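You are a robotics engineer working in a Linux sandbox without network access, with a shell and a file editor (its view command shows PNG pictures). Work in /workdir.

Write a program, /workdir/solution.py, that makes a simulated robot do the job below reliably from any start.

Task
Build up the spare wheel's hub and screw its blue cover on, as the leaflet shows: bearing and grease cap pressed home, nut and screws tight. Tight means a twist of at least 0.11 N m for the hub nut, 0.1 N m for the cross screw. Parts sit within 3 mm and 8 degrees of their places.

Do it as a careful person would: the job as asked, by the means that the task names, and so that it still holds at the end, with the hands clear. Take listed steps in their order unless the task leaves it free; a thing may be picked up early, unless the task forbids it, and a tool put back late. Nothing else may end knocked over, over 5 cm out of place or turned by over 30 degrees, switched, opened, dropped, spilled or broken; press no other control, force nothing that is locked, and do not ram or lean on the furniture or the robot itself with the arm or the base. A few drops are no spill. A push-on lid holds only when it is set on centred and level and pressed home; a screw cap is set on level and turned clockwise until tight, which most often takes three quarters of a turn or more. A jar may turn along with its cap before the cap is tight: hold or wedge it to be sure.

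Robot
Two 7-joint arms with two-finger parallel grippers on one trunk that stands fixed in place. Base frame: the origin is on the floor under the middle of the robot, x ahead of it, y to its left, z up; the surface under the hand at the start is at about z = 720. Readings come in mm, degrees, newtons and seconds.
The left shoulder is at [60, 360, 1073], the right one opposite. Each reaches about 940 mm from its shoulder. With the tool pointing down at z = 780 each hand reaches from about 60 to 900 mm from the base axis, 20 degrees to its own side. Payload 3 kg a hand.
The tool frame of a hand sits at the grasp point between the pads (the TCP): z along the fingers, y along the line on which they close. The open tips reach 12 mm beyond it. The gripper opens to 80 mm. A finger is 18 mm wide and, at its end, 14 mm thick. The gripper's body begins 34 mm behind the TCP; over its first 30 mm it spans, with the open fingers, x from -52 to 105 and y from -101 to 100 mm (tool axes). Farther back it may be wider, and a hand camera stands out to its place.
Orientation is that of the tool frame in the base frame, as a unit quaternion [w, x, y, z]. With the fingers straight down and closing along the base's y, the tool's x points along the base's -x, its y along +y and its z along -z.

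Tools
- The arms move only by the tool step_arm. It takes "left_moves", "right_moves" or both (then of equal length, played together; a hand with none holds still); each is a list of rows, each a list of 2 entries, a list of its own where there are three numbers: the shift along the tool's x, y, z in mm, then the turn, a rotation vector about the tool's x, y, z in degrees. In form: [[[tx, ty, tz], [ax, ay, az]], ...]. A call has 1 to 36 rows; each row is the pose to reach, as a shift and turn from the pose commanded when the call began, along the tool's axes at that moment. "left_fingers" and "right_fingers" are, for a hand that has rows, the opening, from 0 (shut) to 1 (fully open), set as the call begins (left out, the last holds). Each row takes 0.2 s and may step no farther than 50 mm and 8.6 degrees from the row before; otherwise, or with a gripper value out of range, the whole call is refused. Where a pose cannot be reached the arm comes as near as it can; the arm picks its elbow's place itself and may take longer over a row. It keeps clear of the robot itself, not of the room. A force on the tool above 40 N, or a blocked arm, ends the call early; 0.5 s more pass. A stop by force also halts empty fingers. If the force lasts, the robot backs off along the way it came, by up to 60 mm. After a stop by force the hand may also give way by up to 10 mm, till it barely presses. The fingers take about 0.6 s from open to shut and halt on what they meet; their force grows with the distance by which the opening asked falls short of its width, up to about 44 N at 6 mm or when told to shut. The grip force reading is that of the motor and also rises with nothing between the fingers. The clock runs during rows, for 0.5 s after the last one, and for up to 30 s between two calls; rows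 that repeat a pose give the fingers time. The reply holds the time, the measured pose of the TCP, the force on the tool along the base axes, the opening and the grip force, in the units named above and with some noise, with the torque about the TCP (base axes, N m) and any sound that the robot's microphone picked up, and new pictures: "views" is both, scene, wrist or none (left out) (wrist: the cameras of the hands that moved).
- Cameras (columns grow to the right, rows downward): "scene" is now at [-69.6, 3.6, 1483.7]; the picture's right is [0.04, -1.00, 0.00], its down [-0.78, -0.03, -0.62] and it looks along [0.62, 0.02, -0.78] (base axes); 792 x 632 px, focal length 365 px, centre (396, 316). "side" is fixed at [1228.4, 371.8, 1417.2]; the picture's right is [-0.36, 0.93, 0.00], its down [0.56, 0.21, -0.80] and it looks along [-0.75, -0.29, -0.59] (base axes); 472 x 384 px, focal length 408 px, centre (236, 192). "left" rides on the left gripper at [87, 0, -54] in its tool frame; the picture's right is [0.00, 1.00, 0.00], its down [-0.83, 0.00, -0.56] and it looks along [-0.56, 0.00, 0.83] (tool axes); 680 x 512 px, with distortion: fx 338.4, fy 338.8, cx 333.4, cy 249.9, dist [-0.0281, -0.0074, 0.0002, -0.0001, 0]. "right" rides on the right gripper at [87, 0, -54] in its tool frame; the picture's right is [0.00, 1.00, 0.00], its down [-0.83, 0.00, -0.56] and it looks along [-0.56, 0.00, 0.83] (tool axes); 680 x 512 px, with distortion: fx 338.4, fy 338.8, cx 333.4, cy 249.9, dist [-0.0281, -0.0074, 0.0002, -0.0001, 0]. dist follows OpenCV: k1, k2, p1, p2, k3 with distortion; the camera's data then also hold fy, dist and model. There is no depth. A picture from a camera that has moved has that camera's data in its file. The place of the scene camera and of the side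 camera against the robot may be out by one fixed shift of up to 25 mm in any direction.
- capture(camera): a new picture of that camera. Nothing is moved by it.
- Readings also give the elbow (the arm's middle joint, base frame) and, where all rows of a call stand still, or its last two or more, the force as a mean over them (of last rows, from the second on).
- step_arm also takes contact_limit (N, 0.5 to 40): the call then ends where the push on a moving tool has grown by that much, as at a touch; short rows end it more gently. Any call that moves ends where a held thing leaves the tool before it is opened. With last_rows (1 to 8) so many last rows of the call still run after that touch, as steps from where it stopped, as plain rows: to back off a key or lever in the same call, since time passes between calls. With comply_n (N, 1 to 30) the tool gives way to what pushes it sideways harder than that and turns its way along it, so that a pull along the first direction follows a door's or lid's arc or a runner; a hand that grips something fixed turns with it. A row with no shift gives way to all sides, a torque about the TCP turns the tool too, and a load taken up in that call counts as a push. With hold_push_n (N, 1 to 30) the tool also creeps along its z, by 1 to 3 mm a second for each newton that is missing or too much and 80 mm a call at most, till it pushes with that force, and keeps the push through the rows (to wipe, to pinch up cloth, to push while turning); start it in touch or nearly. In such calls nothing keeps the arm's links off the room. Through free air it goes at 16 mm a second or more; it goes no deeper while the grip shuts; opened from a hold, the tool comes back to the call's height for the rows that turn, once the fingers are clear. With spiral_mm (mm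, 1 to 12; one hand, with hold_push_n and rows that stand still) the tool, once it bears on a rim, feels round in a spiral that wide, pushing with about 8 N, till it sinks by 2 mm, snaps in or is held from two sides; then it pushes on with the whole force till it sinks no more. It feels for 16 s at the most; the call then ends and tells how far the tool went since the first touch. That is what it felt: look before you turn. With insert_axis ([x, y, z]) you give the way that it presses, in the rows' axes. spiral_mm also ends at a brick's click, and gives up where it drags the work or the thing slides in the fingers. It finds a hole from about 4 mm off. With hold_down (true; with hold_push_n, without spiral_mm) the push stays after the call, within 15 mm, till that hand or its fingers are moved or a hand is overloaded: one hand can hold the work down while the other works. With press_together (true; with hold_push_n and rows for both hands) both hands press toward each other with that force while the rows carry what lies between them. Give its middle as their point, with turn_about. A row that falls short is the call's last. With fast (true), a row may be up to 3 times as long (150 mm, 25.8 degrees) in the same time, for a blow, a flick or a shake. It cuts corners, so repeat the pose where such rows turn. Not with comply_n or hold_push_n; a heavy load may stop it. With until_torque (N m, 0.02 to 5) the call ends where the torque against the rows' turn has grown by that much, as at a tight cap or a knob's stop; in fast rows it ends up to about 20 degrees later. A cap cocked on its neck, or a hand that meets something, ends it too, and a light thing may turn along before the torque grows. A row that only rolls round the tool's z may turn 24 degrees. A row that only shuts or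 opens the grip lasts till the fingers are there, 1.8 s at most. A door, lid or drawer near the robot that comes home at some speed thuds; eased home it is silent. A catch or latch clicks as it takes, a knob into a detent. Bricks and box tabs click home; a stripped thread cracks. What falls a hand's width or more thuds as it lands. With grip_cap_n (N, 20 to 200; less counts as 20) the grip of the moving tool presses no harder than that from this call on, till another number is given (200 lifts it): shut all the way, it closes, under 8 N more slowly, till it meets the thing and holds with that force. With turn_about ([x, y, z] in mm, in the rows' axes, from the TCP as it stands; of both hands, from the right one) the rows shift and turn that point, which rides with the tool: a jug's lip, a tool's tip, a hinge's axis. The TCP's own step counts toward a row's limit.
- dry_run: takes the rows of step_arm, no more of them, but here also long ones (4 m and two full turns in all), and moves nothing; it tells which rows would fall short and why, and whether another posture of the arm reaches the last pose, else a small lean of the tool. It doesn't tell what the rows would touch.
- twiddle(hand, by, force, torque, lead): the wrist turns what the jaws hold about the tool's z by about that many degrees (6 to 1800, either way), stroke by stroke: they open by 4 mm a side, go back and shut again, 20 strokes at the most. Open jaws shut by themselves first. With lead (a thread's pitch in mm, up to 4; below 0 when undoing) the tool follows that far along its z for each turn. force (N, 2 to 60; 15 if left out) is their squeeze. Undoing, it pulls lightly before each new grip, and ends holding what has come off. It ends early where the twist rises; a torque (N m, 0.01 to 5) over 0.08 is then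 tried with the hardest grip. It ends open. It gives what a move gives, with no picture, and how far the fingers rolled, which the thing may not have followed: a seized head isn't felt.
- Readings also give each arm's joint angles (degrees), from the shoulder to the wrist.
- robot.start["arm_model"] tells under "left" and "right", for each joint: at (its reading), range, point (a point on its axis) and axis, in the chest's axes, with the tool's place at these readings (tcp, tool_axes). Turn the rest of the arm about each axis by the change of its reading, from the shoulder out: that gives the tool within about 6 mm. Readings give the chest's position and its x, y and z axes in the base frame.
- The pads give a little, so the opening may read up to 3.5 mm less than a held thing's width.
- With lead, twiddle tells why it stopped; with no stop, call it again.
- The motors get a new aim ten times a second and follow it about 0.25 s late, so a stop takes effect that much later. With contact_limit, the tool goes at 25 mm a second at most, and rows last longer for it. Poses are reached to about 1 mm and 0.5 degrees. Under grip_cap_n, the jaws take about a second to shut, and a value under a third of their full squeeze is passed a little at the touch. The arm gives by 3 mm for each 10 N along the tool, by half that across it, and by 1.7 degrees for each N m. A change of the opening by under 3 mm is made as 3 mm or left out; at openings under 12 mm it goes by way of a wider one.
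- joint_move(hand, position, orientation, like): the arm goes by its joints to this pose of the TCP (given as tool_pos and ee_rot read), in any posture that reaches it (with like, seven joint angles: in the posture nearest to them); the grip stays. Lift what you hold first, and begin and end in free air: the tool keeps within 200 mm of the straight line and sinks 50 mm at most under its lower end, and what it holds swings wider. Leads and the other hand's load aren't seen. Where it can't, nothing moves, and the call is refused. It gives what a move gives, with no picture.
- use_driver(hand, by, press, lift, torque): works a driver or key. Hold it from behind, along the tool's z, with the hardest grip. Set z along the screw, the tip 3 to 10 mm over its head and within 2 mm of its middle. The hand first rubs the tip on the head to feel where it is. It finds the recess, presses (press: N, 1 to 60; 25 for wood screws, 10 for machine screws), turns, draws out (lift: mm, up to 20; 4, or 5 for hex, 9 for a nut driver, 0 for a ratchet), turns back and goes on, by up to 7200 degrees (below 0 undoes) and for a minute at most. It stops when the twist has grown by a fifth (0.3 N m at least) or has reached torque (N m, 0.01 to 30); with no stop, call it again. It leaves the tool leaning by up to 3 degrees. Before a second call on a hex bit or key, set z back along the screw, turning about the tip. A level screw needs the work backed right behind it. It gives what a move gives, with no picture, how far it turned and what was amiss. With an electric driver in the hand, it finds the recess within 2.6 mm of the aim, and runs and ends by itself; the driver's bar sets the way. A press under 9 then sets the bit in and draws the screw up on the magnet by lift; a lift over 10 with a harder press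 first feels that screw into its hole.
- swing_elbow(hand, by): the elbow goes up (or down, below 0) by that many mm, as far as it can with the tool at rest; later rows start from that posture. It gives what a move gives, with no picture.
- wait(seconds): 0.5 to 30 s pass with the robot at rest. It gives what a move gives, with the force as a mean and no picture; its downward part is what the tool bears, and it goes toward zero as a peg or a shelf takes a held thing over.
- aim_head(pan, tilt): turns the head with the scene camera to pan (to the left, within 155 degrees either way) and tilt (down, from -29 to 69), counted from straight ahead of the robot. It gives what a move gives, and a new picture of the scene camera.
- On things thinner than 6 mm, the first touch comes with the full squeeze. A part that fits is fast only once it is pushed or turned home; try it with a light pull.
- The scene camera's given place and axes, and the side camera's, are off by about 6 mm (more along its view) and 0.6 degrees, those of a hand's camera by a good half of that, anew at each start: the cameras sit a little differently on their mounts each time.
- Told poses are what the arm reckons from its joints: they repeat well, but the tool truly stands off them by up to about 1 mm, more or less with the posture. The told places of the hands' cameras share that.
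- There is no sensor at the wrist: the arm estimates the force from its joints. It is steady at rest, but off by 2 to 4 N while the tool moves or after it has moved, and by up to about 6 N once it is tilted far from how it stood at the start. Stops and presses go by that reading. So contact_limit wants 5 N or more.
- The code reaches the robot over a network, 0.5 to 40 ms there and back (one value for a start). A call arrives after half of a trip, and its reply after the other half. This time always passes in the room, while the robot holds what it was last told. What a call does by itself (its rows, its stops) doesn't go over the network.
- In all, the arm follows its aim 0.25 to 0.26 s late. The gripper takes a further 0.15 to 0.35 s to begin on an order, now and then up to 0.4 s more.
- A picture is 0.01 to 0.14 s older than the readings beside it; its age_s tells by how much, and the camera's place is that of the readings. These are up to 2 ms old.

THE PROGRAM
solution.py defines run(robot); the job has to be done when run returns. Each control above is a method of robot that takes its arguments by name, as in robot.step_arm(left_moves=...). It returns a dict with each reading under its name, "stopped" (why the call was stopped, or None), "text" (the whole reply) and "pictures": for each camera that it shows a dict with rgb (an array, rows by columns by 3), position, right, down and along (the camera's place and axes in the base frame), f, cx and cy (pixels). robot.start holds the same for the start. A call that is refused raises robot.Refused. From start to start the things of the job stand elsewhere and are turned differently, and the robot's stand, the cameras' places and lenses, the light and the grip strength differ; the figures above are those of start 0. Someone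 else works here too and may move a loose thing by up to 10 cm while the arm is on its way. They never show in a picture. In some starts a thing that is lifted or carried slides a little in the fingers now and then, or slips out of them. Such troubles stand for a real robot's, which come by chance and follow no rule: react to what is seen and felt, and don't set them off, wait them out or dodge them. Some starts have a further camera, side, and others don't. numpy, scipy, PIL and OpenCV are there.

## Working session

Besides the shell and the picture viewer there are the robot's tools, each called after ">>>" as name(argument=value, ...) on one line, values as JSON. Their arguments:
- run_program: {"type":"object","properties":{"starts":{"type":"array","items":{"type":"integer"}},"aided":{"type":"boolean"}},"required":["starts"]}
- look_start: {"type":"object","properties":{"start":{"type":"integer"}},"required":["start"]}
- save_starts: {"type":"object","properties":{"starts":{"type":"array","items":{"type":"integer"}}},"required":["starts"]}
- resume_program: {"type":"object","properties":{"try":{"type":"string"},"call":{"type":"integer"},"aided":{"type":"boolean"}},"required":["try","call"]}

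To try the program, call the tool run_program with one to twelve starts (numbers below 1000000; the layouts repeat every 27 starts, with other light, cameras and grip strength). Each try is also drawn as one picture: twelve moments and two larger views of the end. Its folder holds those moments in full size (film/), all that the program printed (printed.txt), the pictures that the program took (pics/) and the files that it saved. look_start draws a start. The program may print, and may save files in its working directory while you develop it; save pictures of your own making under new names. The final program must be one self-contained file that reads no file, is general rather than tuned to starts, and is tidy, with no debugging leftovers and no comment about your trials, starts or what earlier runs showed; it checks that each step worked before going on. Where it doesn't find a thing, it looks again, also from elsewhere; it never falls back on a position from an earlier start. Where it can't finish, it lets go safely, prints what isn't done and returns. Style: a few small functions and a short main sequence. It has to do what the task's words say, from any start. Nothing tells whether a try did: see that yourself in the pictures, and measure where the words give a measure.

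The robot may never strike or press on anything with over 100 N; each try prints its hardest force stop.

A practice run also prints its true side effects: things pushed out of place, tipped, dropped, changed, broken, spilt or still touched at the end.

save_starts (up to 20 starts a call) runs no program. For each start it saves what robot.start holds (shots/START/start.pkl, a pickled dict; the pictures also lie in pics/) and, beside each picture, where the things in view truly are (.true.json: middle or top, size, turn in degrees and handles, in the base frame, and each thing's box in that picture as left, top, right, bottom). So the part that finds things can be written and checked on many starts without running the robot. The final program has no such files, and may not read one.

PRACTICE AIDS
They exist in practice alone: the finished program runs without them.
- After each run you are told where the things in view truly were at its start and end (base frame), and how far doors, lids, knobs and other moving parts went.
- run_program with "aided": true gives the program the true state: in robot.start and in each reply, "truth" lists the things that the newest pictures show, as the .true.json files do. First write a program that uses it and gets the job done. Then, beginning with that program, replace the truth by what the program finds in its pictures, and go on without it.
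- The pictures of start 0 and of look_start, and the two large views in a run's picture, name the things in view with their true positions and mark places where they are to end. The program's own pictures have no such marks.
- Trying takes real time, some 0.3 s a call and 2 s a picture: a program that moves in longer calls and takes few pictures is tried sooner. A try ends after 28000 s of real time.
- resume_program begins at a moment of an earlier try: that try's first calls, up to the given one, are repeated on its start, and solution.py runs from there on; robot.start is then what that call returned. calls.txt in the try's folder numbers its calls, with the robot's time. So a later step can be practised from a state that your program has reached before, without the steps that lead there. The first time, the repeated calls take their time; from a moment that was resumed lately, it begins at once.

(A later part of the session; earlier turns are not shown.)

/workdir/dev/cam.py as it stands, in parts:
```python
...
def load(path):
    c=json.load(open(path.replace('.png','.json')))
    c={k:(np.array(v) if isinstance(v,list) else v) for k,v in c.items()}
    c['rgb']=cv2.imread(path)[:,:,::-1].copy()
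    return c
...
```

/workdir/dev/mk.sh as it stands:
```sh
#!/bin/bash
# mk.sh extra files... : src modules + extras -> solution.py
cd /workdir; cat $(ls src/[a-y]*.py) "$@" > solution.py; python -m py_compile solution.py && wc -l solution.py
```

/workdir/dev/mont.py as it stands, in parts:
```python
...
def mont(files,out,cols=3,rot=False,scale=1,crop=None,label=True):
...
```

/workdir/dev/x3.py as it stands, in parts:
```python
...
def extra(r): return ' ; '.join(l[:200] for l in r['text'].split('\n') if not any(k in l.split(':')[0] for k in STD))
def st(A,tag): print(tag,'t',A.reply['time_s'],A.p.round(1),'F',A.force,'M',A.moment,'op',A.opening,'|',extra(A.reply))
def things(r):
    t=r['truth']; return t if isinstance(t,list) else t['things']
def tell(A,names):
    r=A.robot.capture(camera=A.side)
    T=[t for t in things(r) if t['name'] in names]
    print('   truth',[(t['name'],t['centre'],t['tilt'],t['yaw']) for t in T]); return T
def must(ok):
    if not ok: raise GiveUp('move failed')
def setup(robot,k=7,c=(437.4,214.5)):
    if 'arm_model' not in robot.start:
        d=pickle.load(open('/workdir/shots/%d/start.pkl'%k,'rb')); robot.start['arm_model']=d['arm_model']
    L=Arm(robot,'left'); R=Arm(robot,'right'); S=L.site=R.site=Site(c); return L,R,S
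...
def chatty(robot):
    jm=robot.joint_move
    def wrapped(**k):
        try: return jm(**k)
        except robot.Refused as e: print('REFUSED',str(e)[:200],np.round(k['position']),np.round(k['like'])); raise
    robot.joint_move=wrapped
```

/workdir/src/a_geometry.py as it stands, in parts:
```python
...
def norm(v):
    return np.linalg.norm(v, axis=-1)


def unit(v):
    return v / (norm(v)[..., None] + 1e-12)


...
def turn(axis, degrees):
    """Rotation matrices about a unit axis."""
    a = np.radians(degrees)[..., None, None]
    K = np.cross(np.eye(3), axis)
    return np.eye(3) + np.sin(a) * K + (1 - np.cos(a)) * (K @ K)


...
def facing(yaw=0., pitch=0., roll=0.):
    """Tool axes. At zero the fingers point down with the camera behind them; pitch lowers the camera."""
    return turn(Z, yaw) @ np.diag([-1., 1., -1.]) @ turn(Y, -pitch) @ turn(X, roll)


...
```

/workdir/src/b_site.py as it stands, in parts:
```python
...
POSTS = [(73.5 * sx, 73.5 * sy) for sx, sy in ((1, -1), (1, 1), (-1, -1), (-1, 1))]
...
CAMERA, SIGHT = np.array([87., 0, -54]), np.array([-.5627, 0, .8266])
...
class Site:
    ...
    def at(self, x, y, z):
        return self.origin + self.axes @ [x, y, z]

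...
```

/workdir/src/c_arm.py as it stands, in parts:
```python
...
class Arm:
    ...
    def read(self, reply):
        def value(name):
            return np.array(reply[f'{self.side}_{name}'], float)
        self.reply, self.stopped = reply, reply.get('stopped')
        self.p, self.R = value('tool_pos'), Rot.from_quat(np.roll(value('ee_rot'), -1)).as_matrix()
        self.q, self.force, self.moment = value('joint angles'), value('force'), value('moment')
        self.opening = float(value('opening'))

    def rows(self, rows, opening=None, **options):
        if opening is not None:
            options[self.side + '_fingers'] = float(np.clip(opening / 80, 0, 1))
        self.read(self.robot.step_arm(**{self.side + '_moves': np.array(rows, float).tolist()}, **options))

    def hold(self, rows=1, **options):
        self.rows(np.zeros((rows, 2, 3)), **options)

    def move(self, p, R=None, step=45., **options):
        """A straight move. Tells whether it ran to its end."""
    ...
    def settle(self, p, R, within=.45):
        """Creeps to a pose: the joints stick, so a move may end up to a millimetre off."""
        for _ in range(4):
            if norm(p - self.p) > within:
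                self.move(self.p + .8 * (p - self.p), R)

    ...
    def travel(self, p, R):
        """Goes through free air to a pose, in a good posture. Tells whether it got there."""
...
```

>>> resume_program(try="026_start7", call=639, aided=true)

```text
start 7: the program ran to its end; ended at 833 s after 72 calls; force stops 0; side effects: fw driver is still touched; picture: runs/027_start7/film.png
truly, at the start (base frame, mm): spacer middle [601.0, 540.0, 737.0], turned -175.0 degrees; dust seal middle [652.0, 560.0, 735.0], turned -30.0 degrees; axle washer middle [562.0, 495.0, 743.0], turned -90.0 degrees; rubber bush middle [491.0, 645.0, 737.0], turned 145.0 degrees; rubber bush middle [460.0, 591.0, 737.0], turned -167.0 degrees; rubber bush middle [487.0, 536.0, 737.0], turned -90.0 degrees; rubber bush middle [605.0, 492.0, 737.0], turned -37.0 degrees; blue cover middle [452.0, -150.0, 772.0], turned -90.0 degrees; ball bearing middle [666.0, 471.0, 737.0], turned 89.0 degrees; hub nut middle [562.0, 555.0, 737.0], turned -90.0 degrees; grease cap middle [589.0, 654.0, 751.0], turned 146.0 degrees; cross screw middle [394.0, 619.0, 736.0], turned 20.0 degrees; cross screw middle [394.0, 589.0, 736.0], turned -82.0 degrees; cross screw middle [432.0, 536.0, 743.0], turned -90.0 degrees; cross screw middle [432.0, 489.0, 743.0], turned -90.0 degrees; spare wheel middle [437.0, 215.0, 779.0], turned -90.0 degrees
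truly, at the end (base frame, mm): rubber bush middle [363.0, 142.0, 816.0], turned 152.0 degrees; rubber bush middle [510.0, 289.0, 816.0], turned -90.0 degrees; blue cover middle [435.0, 214.0, 837.0], turned -90.0 degrees; grease cap middle [437.0, 215.0, 803.0], turned -35.0 degrees; cross screw middle [394.0, 620.0, 736.0], turned 76.0 degrees; cross screw middle [395.0, 589.0, 736.0], turned -27.0 degrees; cross screw middle [432.0, 536.0, 743.0], turned -90.0 degrees; cross screw middle [510.0, 142.0, 816.0], turned -111.0 degrees; cross screwdriver middle [512.0, 135.0, 928.0], turned -80.0 degrees; spare wheel middle [437.0, 215.0, 779.0], turned -90.0 degrees; wheel board middle [432.0, 195.0, 738.0], turned -90.0 degrees; leaflet middle [810.0, 249.0, 853.0], turned -92.0 degrees
-0.05 -0.01 0.06 F20 [(817.0, -8.0)] None
0.04 0.16 0.18 F21 [(817.0, -14.0)] None
0.16 0.15 0.18 F20 [(817.0, -16.0)] None
0.17 0.16 0.16 F20 [(817.0, -16.0)] None
[ 100.3   89.8 -107.3   87.1   88.   106.8  118.7]
0.09 0.07 0.05 F22 [(817.0, 84.0)] None
-0.18 -0.04 -0.05 F19 [(817.0, 67.0)] None
-0.04 -0.09 -0.08 F19 [(817.0, 49.0)] None
0.02 -0.06 0.09 F21 [(817.0, 31.0)] None
0.08 0.10 0.18 F20 [(817.0, 14.0)] None
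0.15 0.15 0.01 F19 [(817.0, -4.0)] None
0.20 -0.08 0.01 F18 [(817.0, -21.0)] None
0.08 0.03 -0.08 F22 [(817.0, -39.0)] None
0.11 0.18 0.10 F22 [(816.0, -57.0)] None
0.04 0.16 0.21 F21 [(816.0, -75.0)] None
0.17 0.18 0.18 F19 [(816.0, -93.0)] None
0.08 0.29 0.23 F21 [(816.0, -111.0)] None
```

```bash
cd /workdir; grep step_arm runs/027_start7/calls.txt | tail -1; cat > dev/e9.py <<'E'
def run(robot):
    L,R,S=setup(robot); chatty(robot); x,y=POSTS[0]
    tip=np.array([10.6,-6.2,182.5]); a=unit(tip-[2,0,0]); fix=Rot.align_vectors([Z],[a])[0].as_matrix()
    head=np.array([510.5,141.3,829.])
    def pose(yaw,dz): Q=facing(yaw)@fix; return head+dz*Z-Q@tip,Q
    def scr(): return [(t['centre'][2],t['yaw']) for t in things(robot.capture(camera='right')) if t['name']=='cross screw' and t['centre'][2]>800]
    def roll(deg,n): R.rows([[np.zeros(3),a*deg*(i+1)/n] for i in range(n)],turn_about=tip.tolist(),hold_push_n=25)
    def steps(n,d):
        for k in range(n):
            roll(d,1); print('%.2f'%R.moment[2],end=' ')
            if k%5==4: print('F%.0f'%R.force[2],scr(),R.stopped)
            if 'crack' in R.reply['text']: print('crack',scr()); return True
    print(R.chain.low,R.chain.high,L.chain.low,L.chain.high)
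    for rep in range(2):
        R.move(R.p+25*Z); print(R.q,scr()); R.move(*pose(20,15)); R.move(*pose(106,15)); R.settle(*pose(106,3),.3); R.move(*pose(106,-8),step=1,contact_limit=6)
        if steps(30,6): break
E
dev/mk.sh dev/x3.py dev/e9.py
```

```text
710 833.1 s step_arm
478 solution.py
```

>>> resume_program(try="027_start7", call=710, aided=true)

```text
start 7: the program ran to its end; ended at 903 s after 90 calls; force stops 0; side effects: fw driver is still touched; picture: runs/028_start7/film.png
truly, at the start (base frame, mm): spacer middle [601.0, 540.0, 737.0], turned -175.0 degrees; dust seal middle [652.0, 560.0, 735.0], turned -30.0 degrees; axle washer middle [562.0, 495.0, 743.0], turned -90.0 degrees; rubber bush middle [491.0, 645.0, 737.0], turned 145.0 degrees; rubber bush middle [460.0, 591.0, 737.0], turned -167.0 degrees; rubber bush middle [487.0, 536.0, 737.0], turned -90.0 degrees; rubber bush middle [605.0, 492.0, 737.0], turned -37.0 degrees; blue cover middle [452.0, -150.0, 772.0], turned -90.0 degrees; ball bearing middle [666.0, 471.0, 737.0], turned 89.0 degrees; hub nut middle [562.0, 555.0, 737.0], turned -90.0 degrees; grease cap middle [589.0, 654.0, 751.0], turned 146.0 degrees; cross screw middle [394.0, 619.0, 736.0], turned 20.0 degrees; cross screw middle [394.0, 589.0, 736.0], turned -82.0 degrees; cross screw middle [432.0, 536.0, 743.0], turned -90.0 degrees; cross screw middle [432.0, 489.0, 743.0], turned -90.0 degrees; spare wheel middle [437.0, 215.0, 779.0], turned -90.0 degrees
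truly, at the end (base frame, mm): rubber bush middle [363.0, 142.0, 816.0], turned 152.0 degrees; rubber bush middle [510.0, 289.0, 816.0], turned -90.0 degrees; blue cover middle [435.0, 214.0, 836.0], turned -89.0 degrees; grease cap middle [437.0, 215.0, 803.0], turned -35.0 degrees; cross screw middle [394.0, 620.0, 736.0], turned 76.0 degrees; cross screw middle [395.0, 589.0, 736.0], turned -27.0 degrees; cross screw middle [432.0, 536.0, 743.0], turned -90.0 degrees; cross screw middle [510.0, 142.0, 815.0], turned -71.0 degrees; cross screwdriver middle [513.0, 137.0, 929.0], turned -53.0 degrees; spare wheel middle [437.0, 215.0, 779.0], turned -90.0 degrees; wheel board middle [432.0, 195.0, 738.0], turned -90.0 degrees; leaflet middle [810.0, 249.0, 853.0], turned -92.0 degrees
[-164.  -99. -164.    6. -164.  -33. -209.] [164.  99. 164. 174. 164. 179. 119.] [-164.  -99. -164.    6. -164.  -33. -209.] [164.  99. 164. 174. 164. 179. 119.]
[104.   70.4 -91.9  88.2  68.1  90.5  89. ] [(816.0, -111.0)]
0.06 -0.04 0.07 0.03 0.20 F26 [(816.0, -132.0)] None
0.01 0.13 0.06 0.08 -0.17 F23 [(816.0, -161.0)] None
-0.07 -0.05 0.02 0.10 0.10 F24 [(816.0, 169.0)] None
0.19 0.14 0.10 0.19 0.17 F26 [(816.0, 139.0)] None
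0.15 0.19 0.13 0.12 0.08 F26 [(816.0, 109.0)] None
0.10 0.12 0.14 0.07 0.14 F26 [(816.0, 79.0)] None
[104.5  63.7 -86.   89.1  60.8  84.7  91.1] [(816.0, 79.0)]
0.05 0.05 0.19 0.05 0.23 F25 [(816.0, 50.0)] None
0.12 0.13 0.11 0.10 0.14 F27 [(816.0, 20.0)] None
-0.01 -0.11 -0.02 0.06 0.07 F25 [(816.0, -2.0)] None
-0.12 -0.13 -0.14 -0.09 0.05 F24 [(816.0, -11.0)] None
0.08 0.15 0.20 0.08 0.04 F26 [(816.0, -40.0)] None
0.11 0.04 0.20 0.30 0.15 F26 [(815.0, -71.0)] None
```

```bash
cd /workdir; grep step_arm runs/028_start7/calls.txt | tail -1; cat > dev/e9.py <<'E'
def run(robot):
    L,R,S=setup(robot); chatty(robot); x,y=POSTS[0]
    tip=np.array([10.6,-6.2,182.5]); a=unit(tip-[2,0,0]); fix=Rot.align_vectors([Z],[a])[0].as_matrix()
    head=np.array([510.5,141.3,828.])
    def pose(yaw,dz): Q=facing(yaw)@fix; return head+dz*Z-Q@tip,Q
    def scr(): return [(t['centre'][2],t['yaw'],t['tilt']) for t in things(robot.capture(camera='right')) if t['name'] in('cross screw','blue cover') and t['centre'][2]>800]
    def roll(deg,n): R.rows([[np.zeros(3),a*deg*(i+1)/n] for i in range(n)],turn_about=tip.tolist(),hold_push_n=15)
    def steps(n,d):
        for k in range(n):
            roll(d,1); print('%.2f'%R.moment[2],end=' ')
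            if k%8==7: print('F%.0f'%R.force[2],R.opening,scr(),R.stopped,(R.p+R.R@tip-head).round(1))
            if 'crack' in R.reply['text']: print('crack',scr()); return True
            if R.moment[2]>1.2: return True
    for rep in range(5):
        R.move(R.p+25*Z); R.move(*pose(20,15)); R.move(*pose(106,15)); R.settle(*pose(106,3),.3); R.move(*pose(106,-8),step=1,contact_limit=6)
        if steps(24,7.5): break
E
dev/mk.sh dev/x3.py dev/e9.py
```

```text
799 903.2 s step_arm
478 solution.py
```

>>> resume_program(try="028_start7", call=799, aided=true)

```text
start 7: the program ran to its end; ended at 983 s after 89 calls; force stops 0; side effects: fw driver is still touched; picture: runs/029_start7/film.png
truly, at the start (base frame, mm): spacer middle [601.0, 540.0, 737.0], turned -175.0 degrees; dust seal middle [652.0, 560.0, 735.0], turned -30.0 degrees; axle washer middle [562.0, 495.0, 743.0], turned -90.0 degrees; rubber bush middle [491.0, 645.0, 737.0], turned 145.0 degrees; rubber bush middle [460.0, 591.0, 737.0], turned -167.0 degrees; rubber bush middle [487.0, 536.0, 737.0], turned -90.0 degrees; rubber bush middle [605.0, 492.0, 737.0], turned -37.0 degrees; blue cover middle [452.0, -150.0, 772.0], turned -90.0 degrees; ball bearing middle [666.0, 471.0, 737.0], turned 89.0 degrees; hub nut middle [562.0, 555.0, 737.0], turned -90.0 degrees; grease cap middle [589.0, 654.0, 751.0], turned 146.0 degrees; cross screw middle [394.0, 619.0, 736.0], turned 20.0 degrees; cross screw middle [394.0, 589.0, 736.0], turned -82.0 degrees; cross screw middle [432.0, 536.0, 743.0], turned -90.0 degrees; cross screw middle [432.0, 489.0, 743.0], turned -90.0 degrees; spare wheel middle [437.0, 215.0, 779.0], turned -90.0 degrees
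truly, at the end (base frame, mm): rubber bush middle [363.0, 289.0, 816.0], turned -35.0 degrees; rubber bush middle [510.0, 289.0, 816.0], turned -90.0 degrees; blue cover middle [435.0, 214.0, 836.0], turned -89.0 degrees; grease cap middle [437.0, 215.0, 803.0], turned -35.0 degrees; cross screw middle [394.0, 620.0, 736.0], turned 76.0 degrees; cross screw middle [395.0, 589.0, 736.0], turned -27.0 degrees; cross screw middle [432.0, 536.0, 743.0], turned -90.0 degrees; cross screw middle [510.0, 142.0, 815.0], turned -138.0 degrees; cross screwdriver middle [515.0, 145.0, 926.0], turned 26.0 degrees; spare wheel middle [437.0, 215.0, 779.0], turned -90.0 degrees; wheel board middle [432.0, 195.0, 738.0], turned -90.0 degrees; leaflet middle [810.0, 249.0, 853.0], turned -92.0 degrees
0.07 0.00 0.20 0.28 0.01 -0.04 0.00 -0.17 F16 31.2 [(836.0, -90.0, 1), (815.0, -69.0, 0)] None [ 4.7 -3.4 -9.1]
0.07 0.09 0.04 -0.02 -0.05 0.08 0.01 -0.04 F16 31.2 [(836.0, -90.0, 1), (815.0, -69.0, 0)] None [ 1.4 -8.  -9.1]
-0.07 -0.03 0.06 0.06 0.01 -0.04 0.01 0.10 F15 31.3 [(836.0, -89.0, 1), (815.0, -75.0, 0)] None [-5.5 -3.1 -9.2]
-0.20 -0.33 -0.15 -0.09 -0.16 0.03 0.07 0.15 F14 31.3 [(836.0, -89.0, 0), (815.0, -129.0, 0)] None [ 0.6  1.2 -4.4]
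0.27 0.11 0.13 0.05 0.22 0.10 0.43 0.27 F16 31.3 [(836.0, -89.0, 0), (815.0, -138.0, 0)] None [ 1.8 -1.4 -4.6]
0.05 0.10 0.14 0.20 0.19 0.04 0.19 0.11 F14 31.3 [(836.0, -89.0, 0), (815.0, -138.0, 0)] None [-0.3 -2.6 -4.7]
0.27 0.18 0.12 0.21 0.11 0.11 0.05 0.15 F13 31.3 [(836.0, -89.0, 0), (815.0, -138.0, 0)] None [ 1.7  1.9 -7.5]
0.29 1.69
```

```bash
cd /workdir; ls runs/021_start7/pics runs/022_start7/pics runs/029_start7/pics | head -50; cat dev/mont.py; cat dev/e8.py | head -40; python - <<'E'
import json,glob
for k in (0,3,7,12):
    for f in glob.glob(f'/workdir/shots/{k}/pics/*.true.json')+glob.glob(f'/workdir/shots/{k}/*.true.json'):
        d=json.load(open(f)); T=d if isinstance(d,list) else d['things']
        for t in T:
            if 'driver' in t['name']: print(k,f[-20:],t)
E
```

```text
runs/021_start7/pics:
452_left.json
452_left.png
457_left.json
457_left.png
461_right.json
461_right.png
462_scene.json
462_scene.png
465_right.json
465_right.png

runs/022_start7/pics:
402_left.json
402_left.png
426_left.json
426_left.png
445_right.json
445_right.png

runs/029_start7/pics:
879_right.json
879_right.png
889_right.json
889_right.png
898_right.json
898_right.png
915_right.json
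915_right.png
924_right.json
924_right.png
933_right.json
933_right.png
951_right.json
951_right.png
import sys,cv2,numpy as np
def mont(files,out,cols=3,rot=False,scale=1,crop=None,label=True):
    ims=[]
    for f in files:
        im=cv2.imread(f) if isinstance(f,str) else f
        if crop: im=im[crop[1]:crop[3],crop[0]:crop[2]]
        if rot: im=im[::-1,::-1]
        im=cv2.resize(np.ascontiguousarray(im),None,fx=scale,fy=scale,interpolation=cv2.INTER_CUBIC if scale>1 else cv2.INTER_AREA)
        if label and isinstance(f,str): cv2.putText(im,f.split('/')[-1][:-4],(3,14),0,.5,(0,255,255),1)
        ims.append(im)
    h=max(i.shape[0] for i in ims); w=max(i.shape[1] for i in ims)
    rows=(len(ims)+cols-1)//cols
    W=np.zeros((rows*h,cols*w,3),np.uint8)
    for k,im in enumerate(ims): W[k//cols*h:k//cols*h+im.shape[0],k%cols*w:k%cols*w+im.shape[1]]=im
    cv2.imwrite(out,W)
def from_quat(q): return qmat(q)
def run(robot):
    L=Arm(robot,'left'); R=Arm(robot,'right'); K=Chain(robot.start,'left'); KR=Chain(robot.start,'right')
    import time
    def jm(A,K,p,Q):
        p=np.array(p,float); b=np.arctan2(p[1]-K.points[0][1],p[0]-60); yaw=np.arctan2(-Q[0,1],Q[1,1])
        seed=np.array([-b,.2,0,2.2,0,.8,(yaw-b+.8+np.pi)%(2*np.pi)-np.pi-.8]); t=time.process_time(); q=K.inverse(p,Q,seed,seed); t=time.process_time()-t
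        if q is None: print('no ik',p); return
        t0=A.last['time_s']; q0=A.g('joint angles')
        try: A.last=robot.joint_move(hand=A.side,position=p.tolist(),orientation=matq(Q),like=np.degrees(q).tolist())
        except robot.Refused as e: print('refused',e); return
        A.sync(); print('dt %.1f dq %.0f cpu %.3f'%(A.last['time_s']-t0,np.abs(A.g('joint angles')-q0).max(),t),(A.pos()-p).round(1),np.degrees(q).round(0),(A.g('joint angles')-np.degrees(q)).round(0),(K.forward(np.radians(A.g('joint angles')))[0]-A.pos()).round(1),extra(A.last))
    jm(L,K,[480,360,900],down()); 
    jm(R,KR,[560,-200,1100],down(90,75)); v=R.shot(); pickle.dump((v,L.g('joint angles'),robot.start['arm_model']),open('a.pkl','wb'))
    robot.capture(camera='scene')
    jm(R,KR,[420,-360,1080],down())
    for p,Q in (([600,600,850],down(90,15)),([450,640,830],down(90,30)),([450,560,830],down(60,30)),([700,500,830],down(0,-20)),([437,215,900],down(0,35)),([437,215,900],down(0,-45)),([437,215,900],down(0,0)),([437,215,900],down(-180,0)),([447,215,900],down(-180,0)),([437,215,900],down(60,0))):
        jm(L,K,p,Q)
```

```bash
cd /workdir; python - <<'E'
import sys; sys.path.insert(0,'dev')
from mont import mont
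mont(['runs/021_start7/pics/452_left.png','runs/021_start7/pics/457_left.png','runs/021_start7/pics/461_right.png','runs/021_start7/pics/465_right.png','runs/029_start7/pics/879_right.png','runs/029_start7/pics/951_right.png'],'v/a.png',cols=3,rot=True)
E
ls shots/0 shots/0/pics; grep -l screwdriver -r shots/*/pics/*.true.json | head -3
```

```text
shots/0:
pics
start.pkl

shots/0/pics:
000_left.json
000_left.png
000_left.true.json
000_right.json
000_right.png
000_right.true.json
000_scene.json
000_scene.png
000_scene.true.json
000_side.json
000_side.png
000_side.true.json
shots/10/pics/000_left.true.json
shots/10/pics/000_right.true.json
shots/10/pics/000_scene.true.json
```

View /workdir/v/a.png

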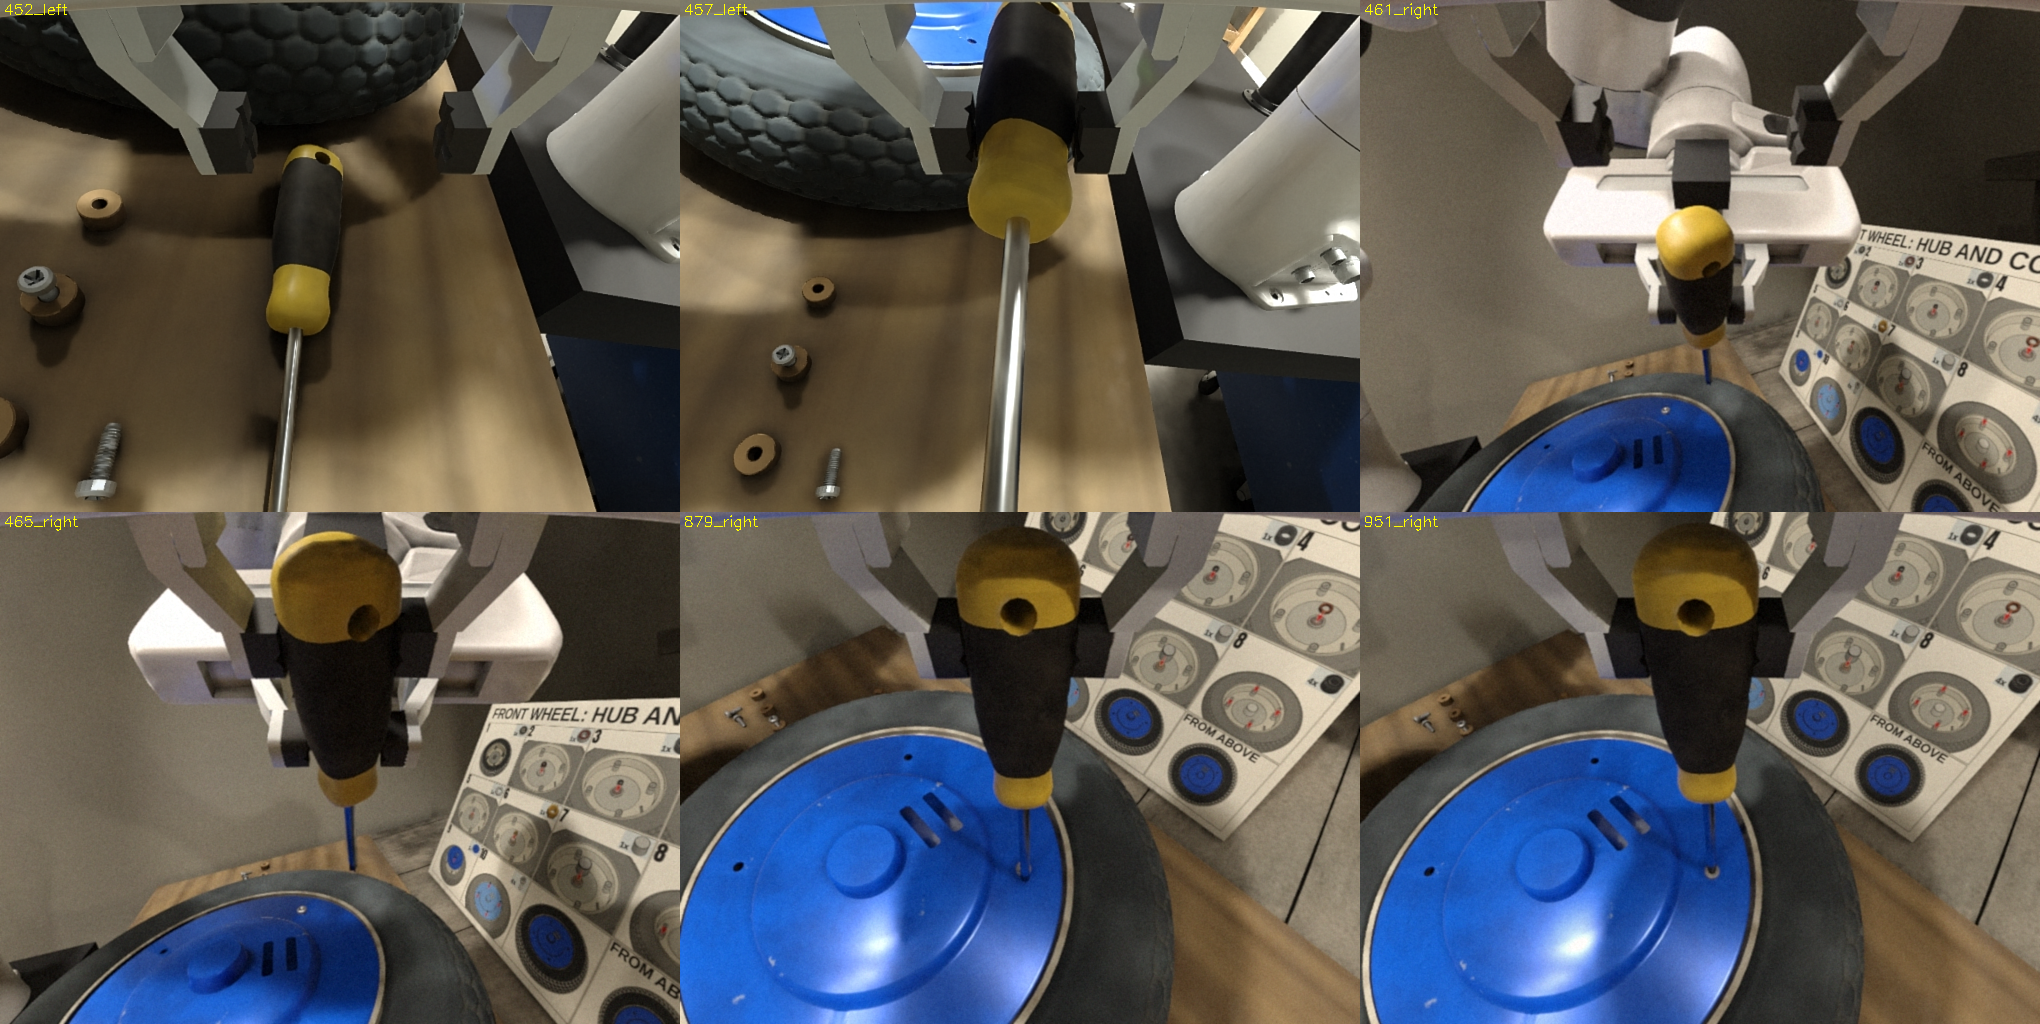

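```bash
cd /workdir; sed -n 386,397p runs/022_start7/calls.txt; cat > dev/e9.py <<'E'
def run(robot):
    L,R,S=setup(robot); chatty(robot); x,y=POSTS[0]
    print(R.p,R.opening,L.p,L.opening)
    a=unit(np.array([8.6,-3,182.5])); fix=Rot.align_vectors([a],[Z])[0].as_matrix()
    p=R.p+R.R@[2,0,3]; Q=R.R@fix@turn(Z,-27.); R.move(p,Q); R.settle(p,Q,.3); R.hold(4,opening=0); st(R,'grip'); tell(R,['cross screwdriver'])
    L.hold(3,opening=60); st(R,'alone'); L.move(L.p-80*L.R[:,2]); must(L.travel(np.array([420,560,1050.]),facing(0)))
    head=np.array([510.5,141.3,829.]); must(R.travel(head+215*Z,facing(60))); C=[]
    for yaw in (60,15,-30,40,100):
        R.move(head+(215+yaw/100)*Z+yaw/130*X,facing(yaw)); t=tell(R,['cross screwdriver'])[0]; C.append([(t['centre']-R.p)@R.R,(t['handles'][0]-R.p)@R.R,[0,0,R.p[2]-t['foot_top_z'][0]]])
    print(np.mean(C,0),R.q)
E
dev/mk.sh dev/x3.py dev/e9.py
```

```text
386 580.7 s step_arm
387 582.0 s step_arm
388 585.1 s joint_move
389 588.9 s joint_move
390 590.0 s step_arm
391 592.1 s step_arm
392 593.8 s step_arm
393 596.1 s step_arm
394 597.1 s step_arm
395 599.7 s joint_move
396 602.9 s joint_move
397 602.9 s capture
472 solution.py
```

>>> resume_program(try="022_start7", call=391, aided=true)

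```text
start 7: the program ran to its end; ended at 615 s after 19 calls; force stops 0; side effects: fw driver is still touched; picture: runs/030_start7/film.png
truly, at the start (base frame, mm): spacer middle [601.0, 540.0, 737.0], turned -175.0 degrees; dust seal middle [652.0, 560.0, 735.0], turned -30.0 degrees; axle washer middle [562.0, 495.0, 743.0], turned -90.0 degrees; rubber bush middle [491.0, 645.0, 737.0], turned 145.0 degrees; rubber bush middle [460.0, 591.0, 737.0], turned -167.0 degrees; rubber bush middle [487.0, 536.0, 737.0], turned -90.0 degrees; rubber bush middle [605.0, 492.0, 737.0], turned -37.0 degrees; blue cover middle [452.0, -150.0, 772.0], turned -90.0 degrees; ball bearing middle [666.0, 471.0, 737.0], turned 89.0 degrees; hub nut middle [562.0, 555.0, 737.0], turned -90.0 degrees; grease cap middle [589.0, 654.0, 751.0], turned 146.0 degrees; cross screw middle [394.0, 619.0, 736.0], turned 20.0 degrees; cross screw middle [394.0, 589.0, 736.0], turned -82.0 degrees; cross screw middle [432.0, 536.0, 743.0], turned -90.0 degrees; cross screw middle [432.0, 489.0, 743.0], turned -90.0 degrees; spare wheel middle [437.0, 215.0, 779.0], turned -90.0 degrees
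truly, at the end (base frame, mm): rubber bush middle [363.0, 142.0, 816.0], turned 152.0 degrees; rubber bush middle [510.0, 289.0, 816.0], turned -90.0 degrees; blue cover middle [434.0, 215.0, 837.0], turned -89.0 degrees; grease cap middle [437.0, 215.0, 803.0], turned -35.0 degrees; cross screw middle [510.0, 141.0, 818.0], turned -8.0 degrees; cross screwdriver middle [512.0, 145.0, 967.0], turned 56.0 degrees; spare wheel middle [437.0, 215.0, 779.0], turned -90.0 degrees; wheel board middle [432.0, 195.0, 738.0], turned -90.0 degrees; leaflet middle [810.0, 249.0, 853.0], turned -92.0 degrees
[ 559.8   52.4 1053.6] 56.6 [ 559.9   90.7 1020.1] 30.0
grip t 596.8 [ 559.1   53.4 1050. ] F [-2.3 -0.2 -0.8] M [-0.09  0.17 -0.03] op 33.1 | 
   truth [('cross screwdriver', [559.0, 109.0, 996.0], 46, 89.0)]
alone t 596.8 [ 559.1   53.4 1050. ] F [-2.3 -0.2 -0.8] M [-0.09  0.17 -0.03] op 33.1 | 
   truth [('cross screwdriver', [514.0, 144.0, 967.0], 88, 20.0)]
   truth [('cross screwdriver', [515.0, 140.0, 965.0], 88, -26.0)]
   truth [('cross screwdriver', [512.0, 137.0, 966.0], 88, -81.0)]
   truth [('cross screwdriver', [515.0, 143.0, 967.0], 88, -9.0)]
   truth [('cross screwdriver', [512.0, 145.0, 967.0], 88, 56.0)]
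[[ -3.63  -1.83  77.95]
 [ -1.87  -0.19  21.34]
 [  0.     0.   180.34]] [ 44.7  23.2   3.9  90.7  -1.6  65.9 -50.8]
```

```bash
cd /workdir; cat > dev/e9.py <<'E'
def run(robot):
    L,R,S=setup(robot); chatty(robot); x,y=POSTS[0]
    al=lambda *v: Rot.align_vectors([unit(np.array(v))],[Z])[0].as_matrix()
    Q=R.R@al(8.6,-3,182.5)@turn(Z,-27.); p=R.p+R.R@[2,0,3]+Q@[-1.2,.4,0]; Q=Q@al(-5.6,-5.2,180)
    R.move(p,Q); R.settle(p,Q,.3); R.hold(4,opening=0); st(R,'grip')
    L.hold(3,opening=60); L.move(L.p-80*L.R[:,2]); must(L.travel(np.array([420,560,1050.]),facing(0)))
    head=np.array([510.5,141.3,829.]); must(R.travel(head+215*Z,facing(60))); C=[]
    def drv(): return [t for t in things(robot.capture(camera='right')) if 'driver' in t['name']][0]
    def scr(): return [(t['centre'],t['yaw'],t['tilt']) for t in things(robot.capture(camera='right')) if t['name'] in('cross screw','blue cover') and t['centre'][2]>800]
    for yaw in (60,15,-30,40,100,77):
        R.move(head+(215+yaw/100)*Z+yaw/130*X,facing(yaw)); t=drv(); C.append([(t['centre']-R.p)@R.R,(t['handles'][0]-R.p)@R.R,[0,0,R.p[2]-t['foot_top_z'][0]]])
    c,h,l=np.mean(C,0); tip=h+(c-h)*(l[2]-h[2])/(c-h)[2]; print(c,h,tip)
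    for t in (.06,.1,.15,.2,.3,.45):
        Q=facing(50); R.move(R.p+15*Z); R.move(head+15*Z-Q@tip,Q); p=head+5*Z-Q@tip; R.move(p,Q); R.settle(p,Q,.3)
        R.read(robot.use_driver(hand='right',by=1080,press=10,lift=4,torque=t)); st(R,'drv %.2f'%t); print('   ',scr(),R.q[6],(R.p+R.R@tip-head).round(1))
        if 'recess' in R.reply['text'] or 'crack' in R.reply['text']: break
E
dev/mk.sh dev/x3.py dev/e9.py
```

```text
478 solution.py
```

>>> resume_program(try="022_start7", call=391, aided=true)

```text
start 7: the program ran to its end; ended at 684 s after 28 calls; force stops 0; side effects: fw driver is still touched; picture: runs/031_start7/film.png
truly, at the start (base frame, mm): spacer middle [601.0, 540.0, 737.0], turned -175.0 degrees; dust seal middle [652.0, 560.0, 735.0], turned -30.0 degrees; axle washer middle [562.0, 495.0, 743.0], turned -90.0 degrees; rubber bush middle [491.0, 645.0, 737.0], turned 145.0 degrees; rubber bush middle [460.0, 591.0, 737.0], turned -167.0 degrees; rubber bush middle [487.0, 536.0, 737.0], turned -90.0 degrees; rubber bush middle [605.0, 492.0, 737.0], turned -37.0 degrees; blue cover middle [452.0, -150.0, 772.0], turned -90.0 degrees; ball bearing middle [666.0, 471.0, 737.0], turned 89.0 degrees; hub nut middle [562.0, 555.0, 737.0], turned -90.0 degrees; grease cap middle [589.0, 654.0, 751.0], turned 146.0 degrees; cross screw middle [394.0, 619.0, 736.0], turned 20.0 degrees; cross screw middle [394.0, 589.0, 736.0], turned -82.0 degrees; cross screw middle [432.0, 536.0, 743.0], turned -90.0 degrees; cross screw middle [432.0, 489.0, 743.0], turned -90.0 degrees; spare wheel middle [437.0, 215.0, 779.0], turned -90.0 degrees
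truly, at the end (base frame, mm): rubber bush middle [511.0, 289.0, 816.0], turned -90.0 degrees; blue cover middle [435.0, 214.0, 837.0], turned -89.0 degrees; grease cap middle [437.0, 215.0, 803.0], turned -35.0 degrees; cross screw middle [394.0, 620.0, 736.0], turned 76.0 degrees; cross screw middle [395.0, 589.0, 736.0], turned -27.0 degrees; cross screw middle [432.0, 536.0, 743.0], turned -90.0 degrees; cross screw middle [510.0, 141.0, 818.0], turned -8.0 degrees; cross screwdriver middle [495.0, 141.0, 926.0], turned 142.0 degrees; spare wheel middle [437.0, 215.0, 779.0], turned -90.0 degrees; wheel board middle [432.0, 195.0, 738.0], turned -90.0 degrees; leaflet middle [810.0, 249.0, 853.0], turned -92.0 degrees
grip t 596.8 [ 558.6   53.6 1050.5] F [-3.  -0.7 -1.1] M [-0.04  0.14 -0.07] op 33.1 | 
[-1.3  -0.43 77.9 ] [-0.43 -0.01 21.4 ] [ -2.89  -1.19 180.23]
drv 0.06 t 683.9 [ 499.   138.1 1003.4] F [1.2 0.2 0.9] M [0.01 0.24 0.  ] op 33.1 | turned: 0.0 ; stopped: the bit has found no recess
    [([435.0, 214.0, 837.0], -89.0, 0), ([510.0, 141.0, 818.0], -8.0, 0)] -112.4 [-20.4   2.5  -5.6]
```

View /workdir/runs/031_start7/film.png

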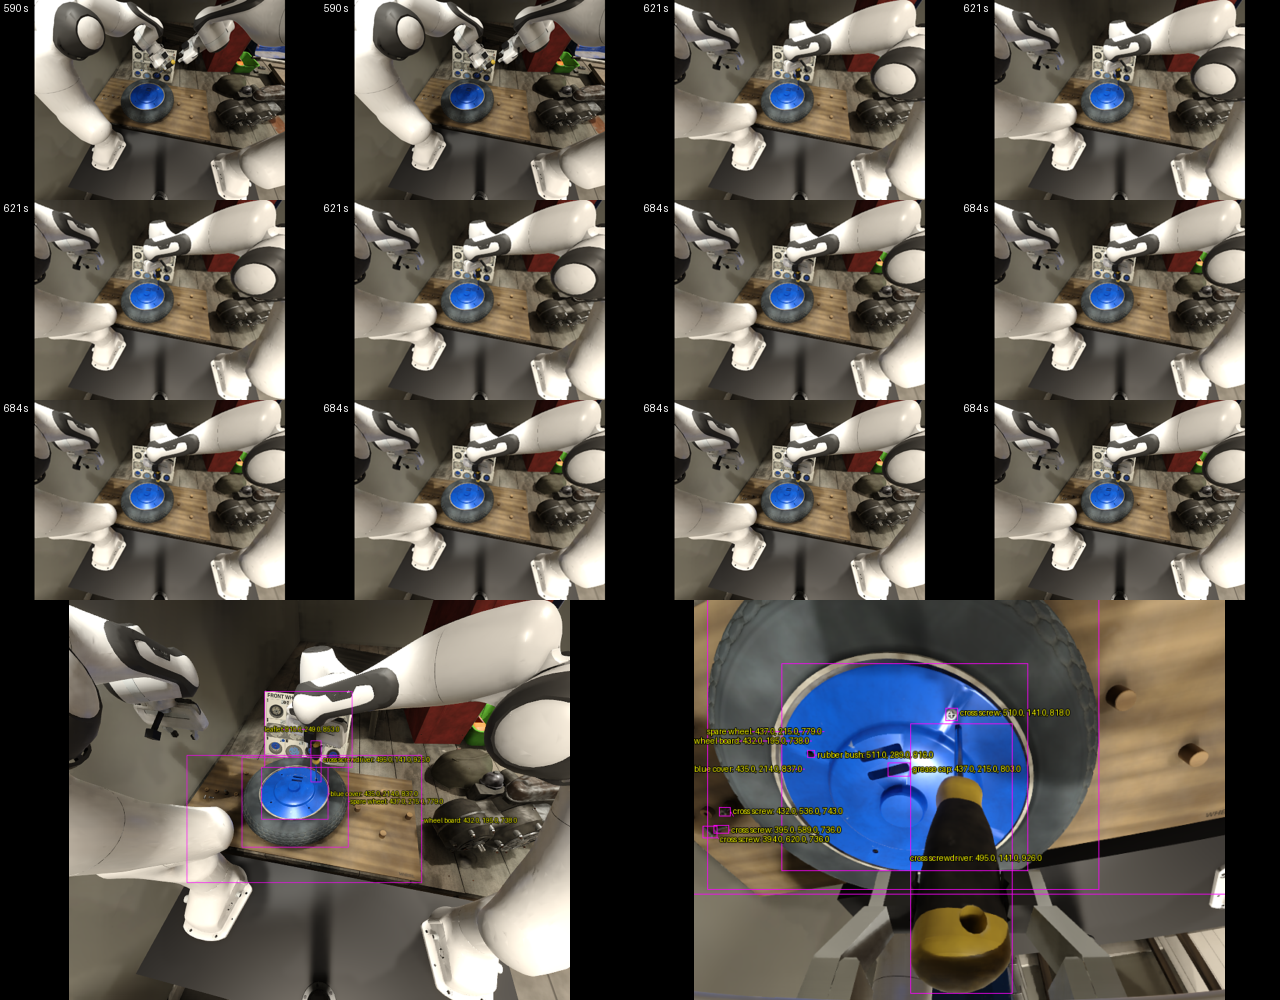

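```bash
cd /workdir; tail -12 runs/031_start7/calls.txt; ls runs/031_start7/pics runs/031_start7/film
```

```text
408 614.8 s step_arm
409 614.9 s capture
410 616.0 s step_arm
411 616.0 s capture
412 616.8 s step_arm
413 618.2 s step_arm
414 619.0 s step_arm
415 619.7 s step_arm
416 620.4 s step_arm
417 621.2 s step_arm
418 683.9 s use_driver
419 683.9 s capture
runs/031_start7/film:
00_590s.png
01_590s.png
02_621s.png
03_621s.png
04_621s.png
05_621s.png
06_684s.png
07_684s.png
08_684s.png
09_684s.png
10_684s.png
11_684s.png

runs/031_start7/pics:
452_right.json
452_right.png
454_right.json
454_right.png
456_right.json
456_right.png
458_right.json
458_right.png
460_right.json
460_right.png
462_right.json
462_right.png
472_right.json
472_right.png
```

```bash
cd /workdir; cat > dev/e9.py <<'E'
def run(robot):
    L,R,S=setup(robot); chatty(robot)
    tip=np.array([-2.9,-1.2,180.2]); a=unit(tip-[-.1,.15,0]); fix=Rot.align_vectors([Z],[a])[0].as_matrix()
    head=np.array([510.5,141.3,828.6])
    def pose(yaw,dz): Q=facing(yaw)@fix; return head+dz*Z-Q@tip,Q
    def scr(): return [(t['centre'][2],t['yaw'],t['tilt']) for t in things(robot.capture(camera='right')) if t['name'] in('cross screw','blue cover') and t['centre'][2]>800]
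    def roll(deg,n): R.rows([[np.zeros(3),a*deg*(i+1)/n] for i in range(n)],turn_about=tip.tolist(),hold_push_n=12)
    for rep in range(8):
        R.move(R.p+12*Z); R.move(*pose(30,6)); R.move(*pose(140,6)); R.settle(*pose(140,3),.3); R.move(*pose(140,-8),step=1,contact_limit=6)
        for part in range(2):
            M=[]
            for k in range(6):
                roll(15,2); M.append(R.moment[2])
                if 'heard' in R.reply['text']: print(extra(R.reply))
            print(np.array(M),'%.2f'%np.mean(M),R.opening,scr(),(R.p+R.R@tip-head).round(1))
E
dev/mk.sh dev/x3.py dev/e9.py
```

```text
477 solution.py
```

>>> resume_program(try="031_start7", call=417, aided=true)

```text
start 7: the program ran to its end; ended at 807 s after 174 calls; force stops 0; side effects: fw driver is still touched; picture: runs/032_start7/film.png
truly, at the start (base frame, mm): spacer middle [601.0, 540.0, 737.0], turned -175.0 degrees; dust seal middle [652.0, 560.0, 735.0], turned -30.0 degrees; axle washer middle [562.0, 495.0, 743.0], turned -90.0 degrees; rubber bush middle [491.0, 645.0, 737.0], turned 145.0 degrees; rubber bush middle [460.0, 591.0, 737.0], turned -167.0 degrees; rubber bush middle [487.0, 536.0, 737.0], turned -90.0 degrees; rubber bush middle [605.0, 492.0, 737.0], turned -37.0 degrees; blue cover middle [452.0, -150.0, 772.0], turned -90.0 degrees; ball bearing middle [666.0, 471.0, 737.0], turned 89.0 degrees; hub nut middle [562.0, 555.0, 737.0], turned -90.0 degrees; grease cap middle [589.0, 654.0, 751.0], turned 146.0 degrees; cross screw middle [394.0, 619.0, 736.0], turned 20.0 degrees; cross screw middle [394.0, 589.0, 736.0], turned -82.0 degrees; cross screw middle [432.0, 536.0, 743.0], turned -90.0 degrees; cross screw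 middle [432.0, 489.0, 743.0], turned -90.0 degrees; spare wheel middle [437.0, 215.0, 779.0], turned -90.0 degrees
truly, at the end (base frame, mm): rubber bush middle [364.0, 142.0, 816.0], turned 152.0 degrees; rubber bush middle [511.0, 288.0, 816.0], turned -90.0 degrees; blue cover middle [436.0, 213.0, 837.0], turned -90.0 degrees; grease cap middle [437.0, 215.0, 803.0], turned -35.0 degrees; cross screw middle [510.0, 141.0, 817.0], turned -3.0 degrees; cross screwdriver middle [516.0, 141.0, 924.0], turned -17.0 degrees; spare wheel middle [437.0, 215.0, 779.0], turned -90.0 degrees; wheel board middle [432.0, 195.0, 738.0], turned -90.0 degrees; leaflet middle [810.0, 249.0, 853.0], turned -92.0 degrees
[0.27 0.24 0.12 0.29 0.2  0.31] 0.24 33.1 [(836.0, -90.0, 1), (818.0, -8.0, 0)] [ 6.5 -1.  -7.7]
[0.11 0.26 0.16 0.13 0.04 0.04] 0.12 33.1 [(836.0, -90.0, 1), (818.0, -8.0, 0)] [-2.  -7.  -7.6]
[ 0.2   0.15  0.1   0.02 -0.06 -0.06] 0.06 33.0 [(837.0, -90.0, 0), (817.0, -95.0, 0)] [ 0.6  0.7 -0.6]
[0.17 0.08 0.1  0.19 0.06 0.14] 0.12 33.0 [(837.0, -90.0, 0), (817.0, 174.0, 0)] [ 1.1 -0.3 -0.9]
[ 0.19  0.29  0.03  0.02 -0.02  0.31] 0.14 33.0 [(837.0, -90.0, 1), (817.0, 173.0, 0)] [ 8.3 -0.2 -7.8]
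[ 0.23  0.08 -0.02  0.09  0.15  0.16] 0.12 33.0 [(837.0, -90.0, 1), (817.0, 173.0, 0)] [-0.2 -3.6 -7.8]
[ 0.11  0.    0.2   0.15 -0.04  0.05] 0.08 33.0 [(836.0, -89.0, 1), (817.0, 173.0, 0)] [-3.1  4.2 -7.3]
[ 0.2   0.17  0.09 -0.08  0.08  0.16] 0.10 32.9 [(836.0, -89.0, 1), (817.0, 173.0, 0)] [ 3.   4.7 -7.4]
[ 0.07  0.08  0.    0.02 -0.22  0.06] 0.00 32.9 [(837.0, -89.0, 0), (817.0, 87.0, 0)] [ 1.   2.2 -1. ]
[ 0.07  0.03  0.1   0.03  0.16 -0.05] 0.06 32.9 [(837.0, -89.0, 0), (817.0, -3.0, 0)] [ 2.4 -0.6 -1.3]
[ 0.02  0.11 -0.08  0.06  0.26  0.17] 0.09 32.9 [(836.0, -90.0, 1), (817.0, -3.0, 0)] [ 4.4 -0.5 -7.5]
[ 0.07 -0.06  0.07  0.05  0.13  0.03] 0.05 32.9 [(836.0, -90.0, 1), (817.0, -3.0, 0)] [-1.8 -7.  -7.8]
[ 0.05  0.13  0.19  0.15  0.2  -0.01] 0.12 32.9 [(837.0, -90.0, 1), (817.0, -3.0, 0)] [ 7.8 -1.1 -7.8]
[-0.04  0.14 -0.05  0.01  0.07 -0.06] 0.01 32.9 [(837.0, -90.0, 1), (817.0, -3.0, 0)] [-0.8 -4.2 -7.7]
[0.22 0.14 0.12 0.1  0.36 0.05] 0.17 32.8 [(836.0, -90.0, 1), (817.0, -3.0, 0)] [-1.1  1.7 -7.2]
[0.17 0.22 0.09 0.02 0.03 0.2 ] 0.12 32.8 [(837.0, -90.0, 1), (817.0, -3.0, 0)] [ 3.8  6.7 -7.2]
```

```bash
cd /workdir
cat > dev/e9.py <<'E'
def run(robot):
    L,R,S=setup(robot); chatty(robot)
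    L.move(L.p+50*Z); c=np.array([439.,213,0]); d=unit(np.array([-1.,1,0])); Q=facing(135-180)
    must(L.travel(c+113*d+870*Z,Q)); L.hold(3,opening=0); print(tell(L,['blue cover']))
    z=842
    for r in (125,108,102,99,96,94,92,90,88,86,83,80,75,65,50):
        p=c+r*d+(z+1.5)*Z; L.move(L.p+4*Z); L.move(p+3*Z,Q); L.settle(p,Q,.3); L.move(p-12*Z,Q,step=.7,contact_limit=5)
        print('edge r %.1f  z %.1f  F'%(norm((L.p-c)[:2])-9,L.p[2]-12),L.force,bool(L.stopped)); z=L.p[2]+2+(r<80)*6
    print(tell(L,['blue cover']))
    for Q,dist in ((facing(-45,20),70),(facing(45,20),80)):
        L.move(L.p+40*Z); L.hold(2,opening=70); L.travel(S.at(73.5,73.5,826)-Q@(CAMERA+SIGHT*150),Q); robot.capture(camera='left')
E
dev/mk.sh dev/x3.py dev/e9.py
```

```text
473 solution.py
```

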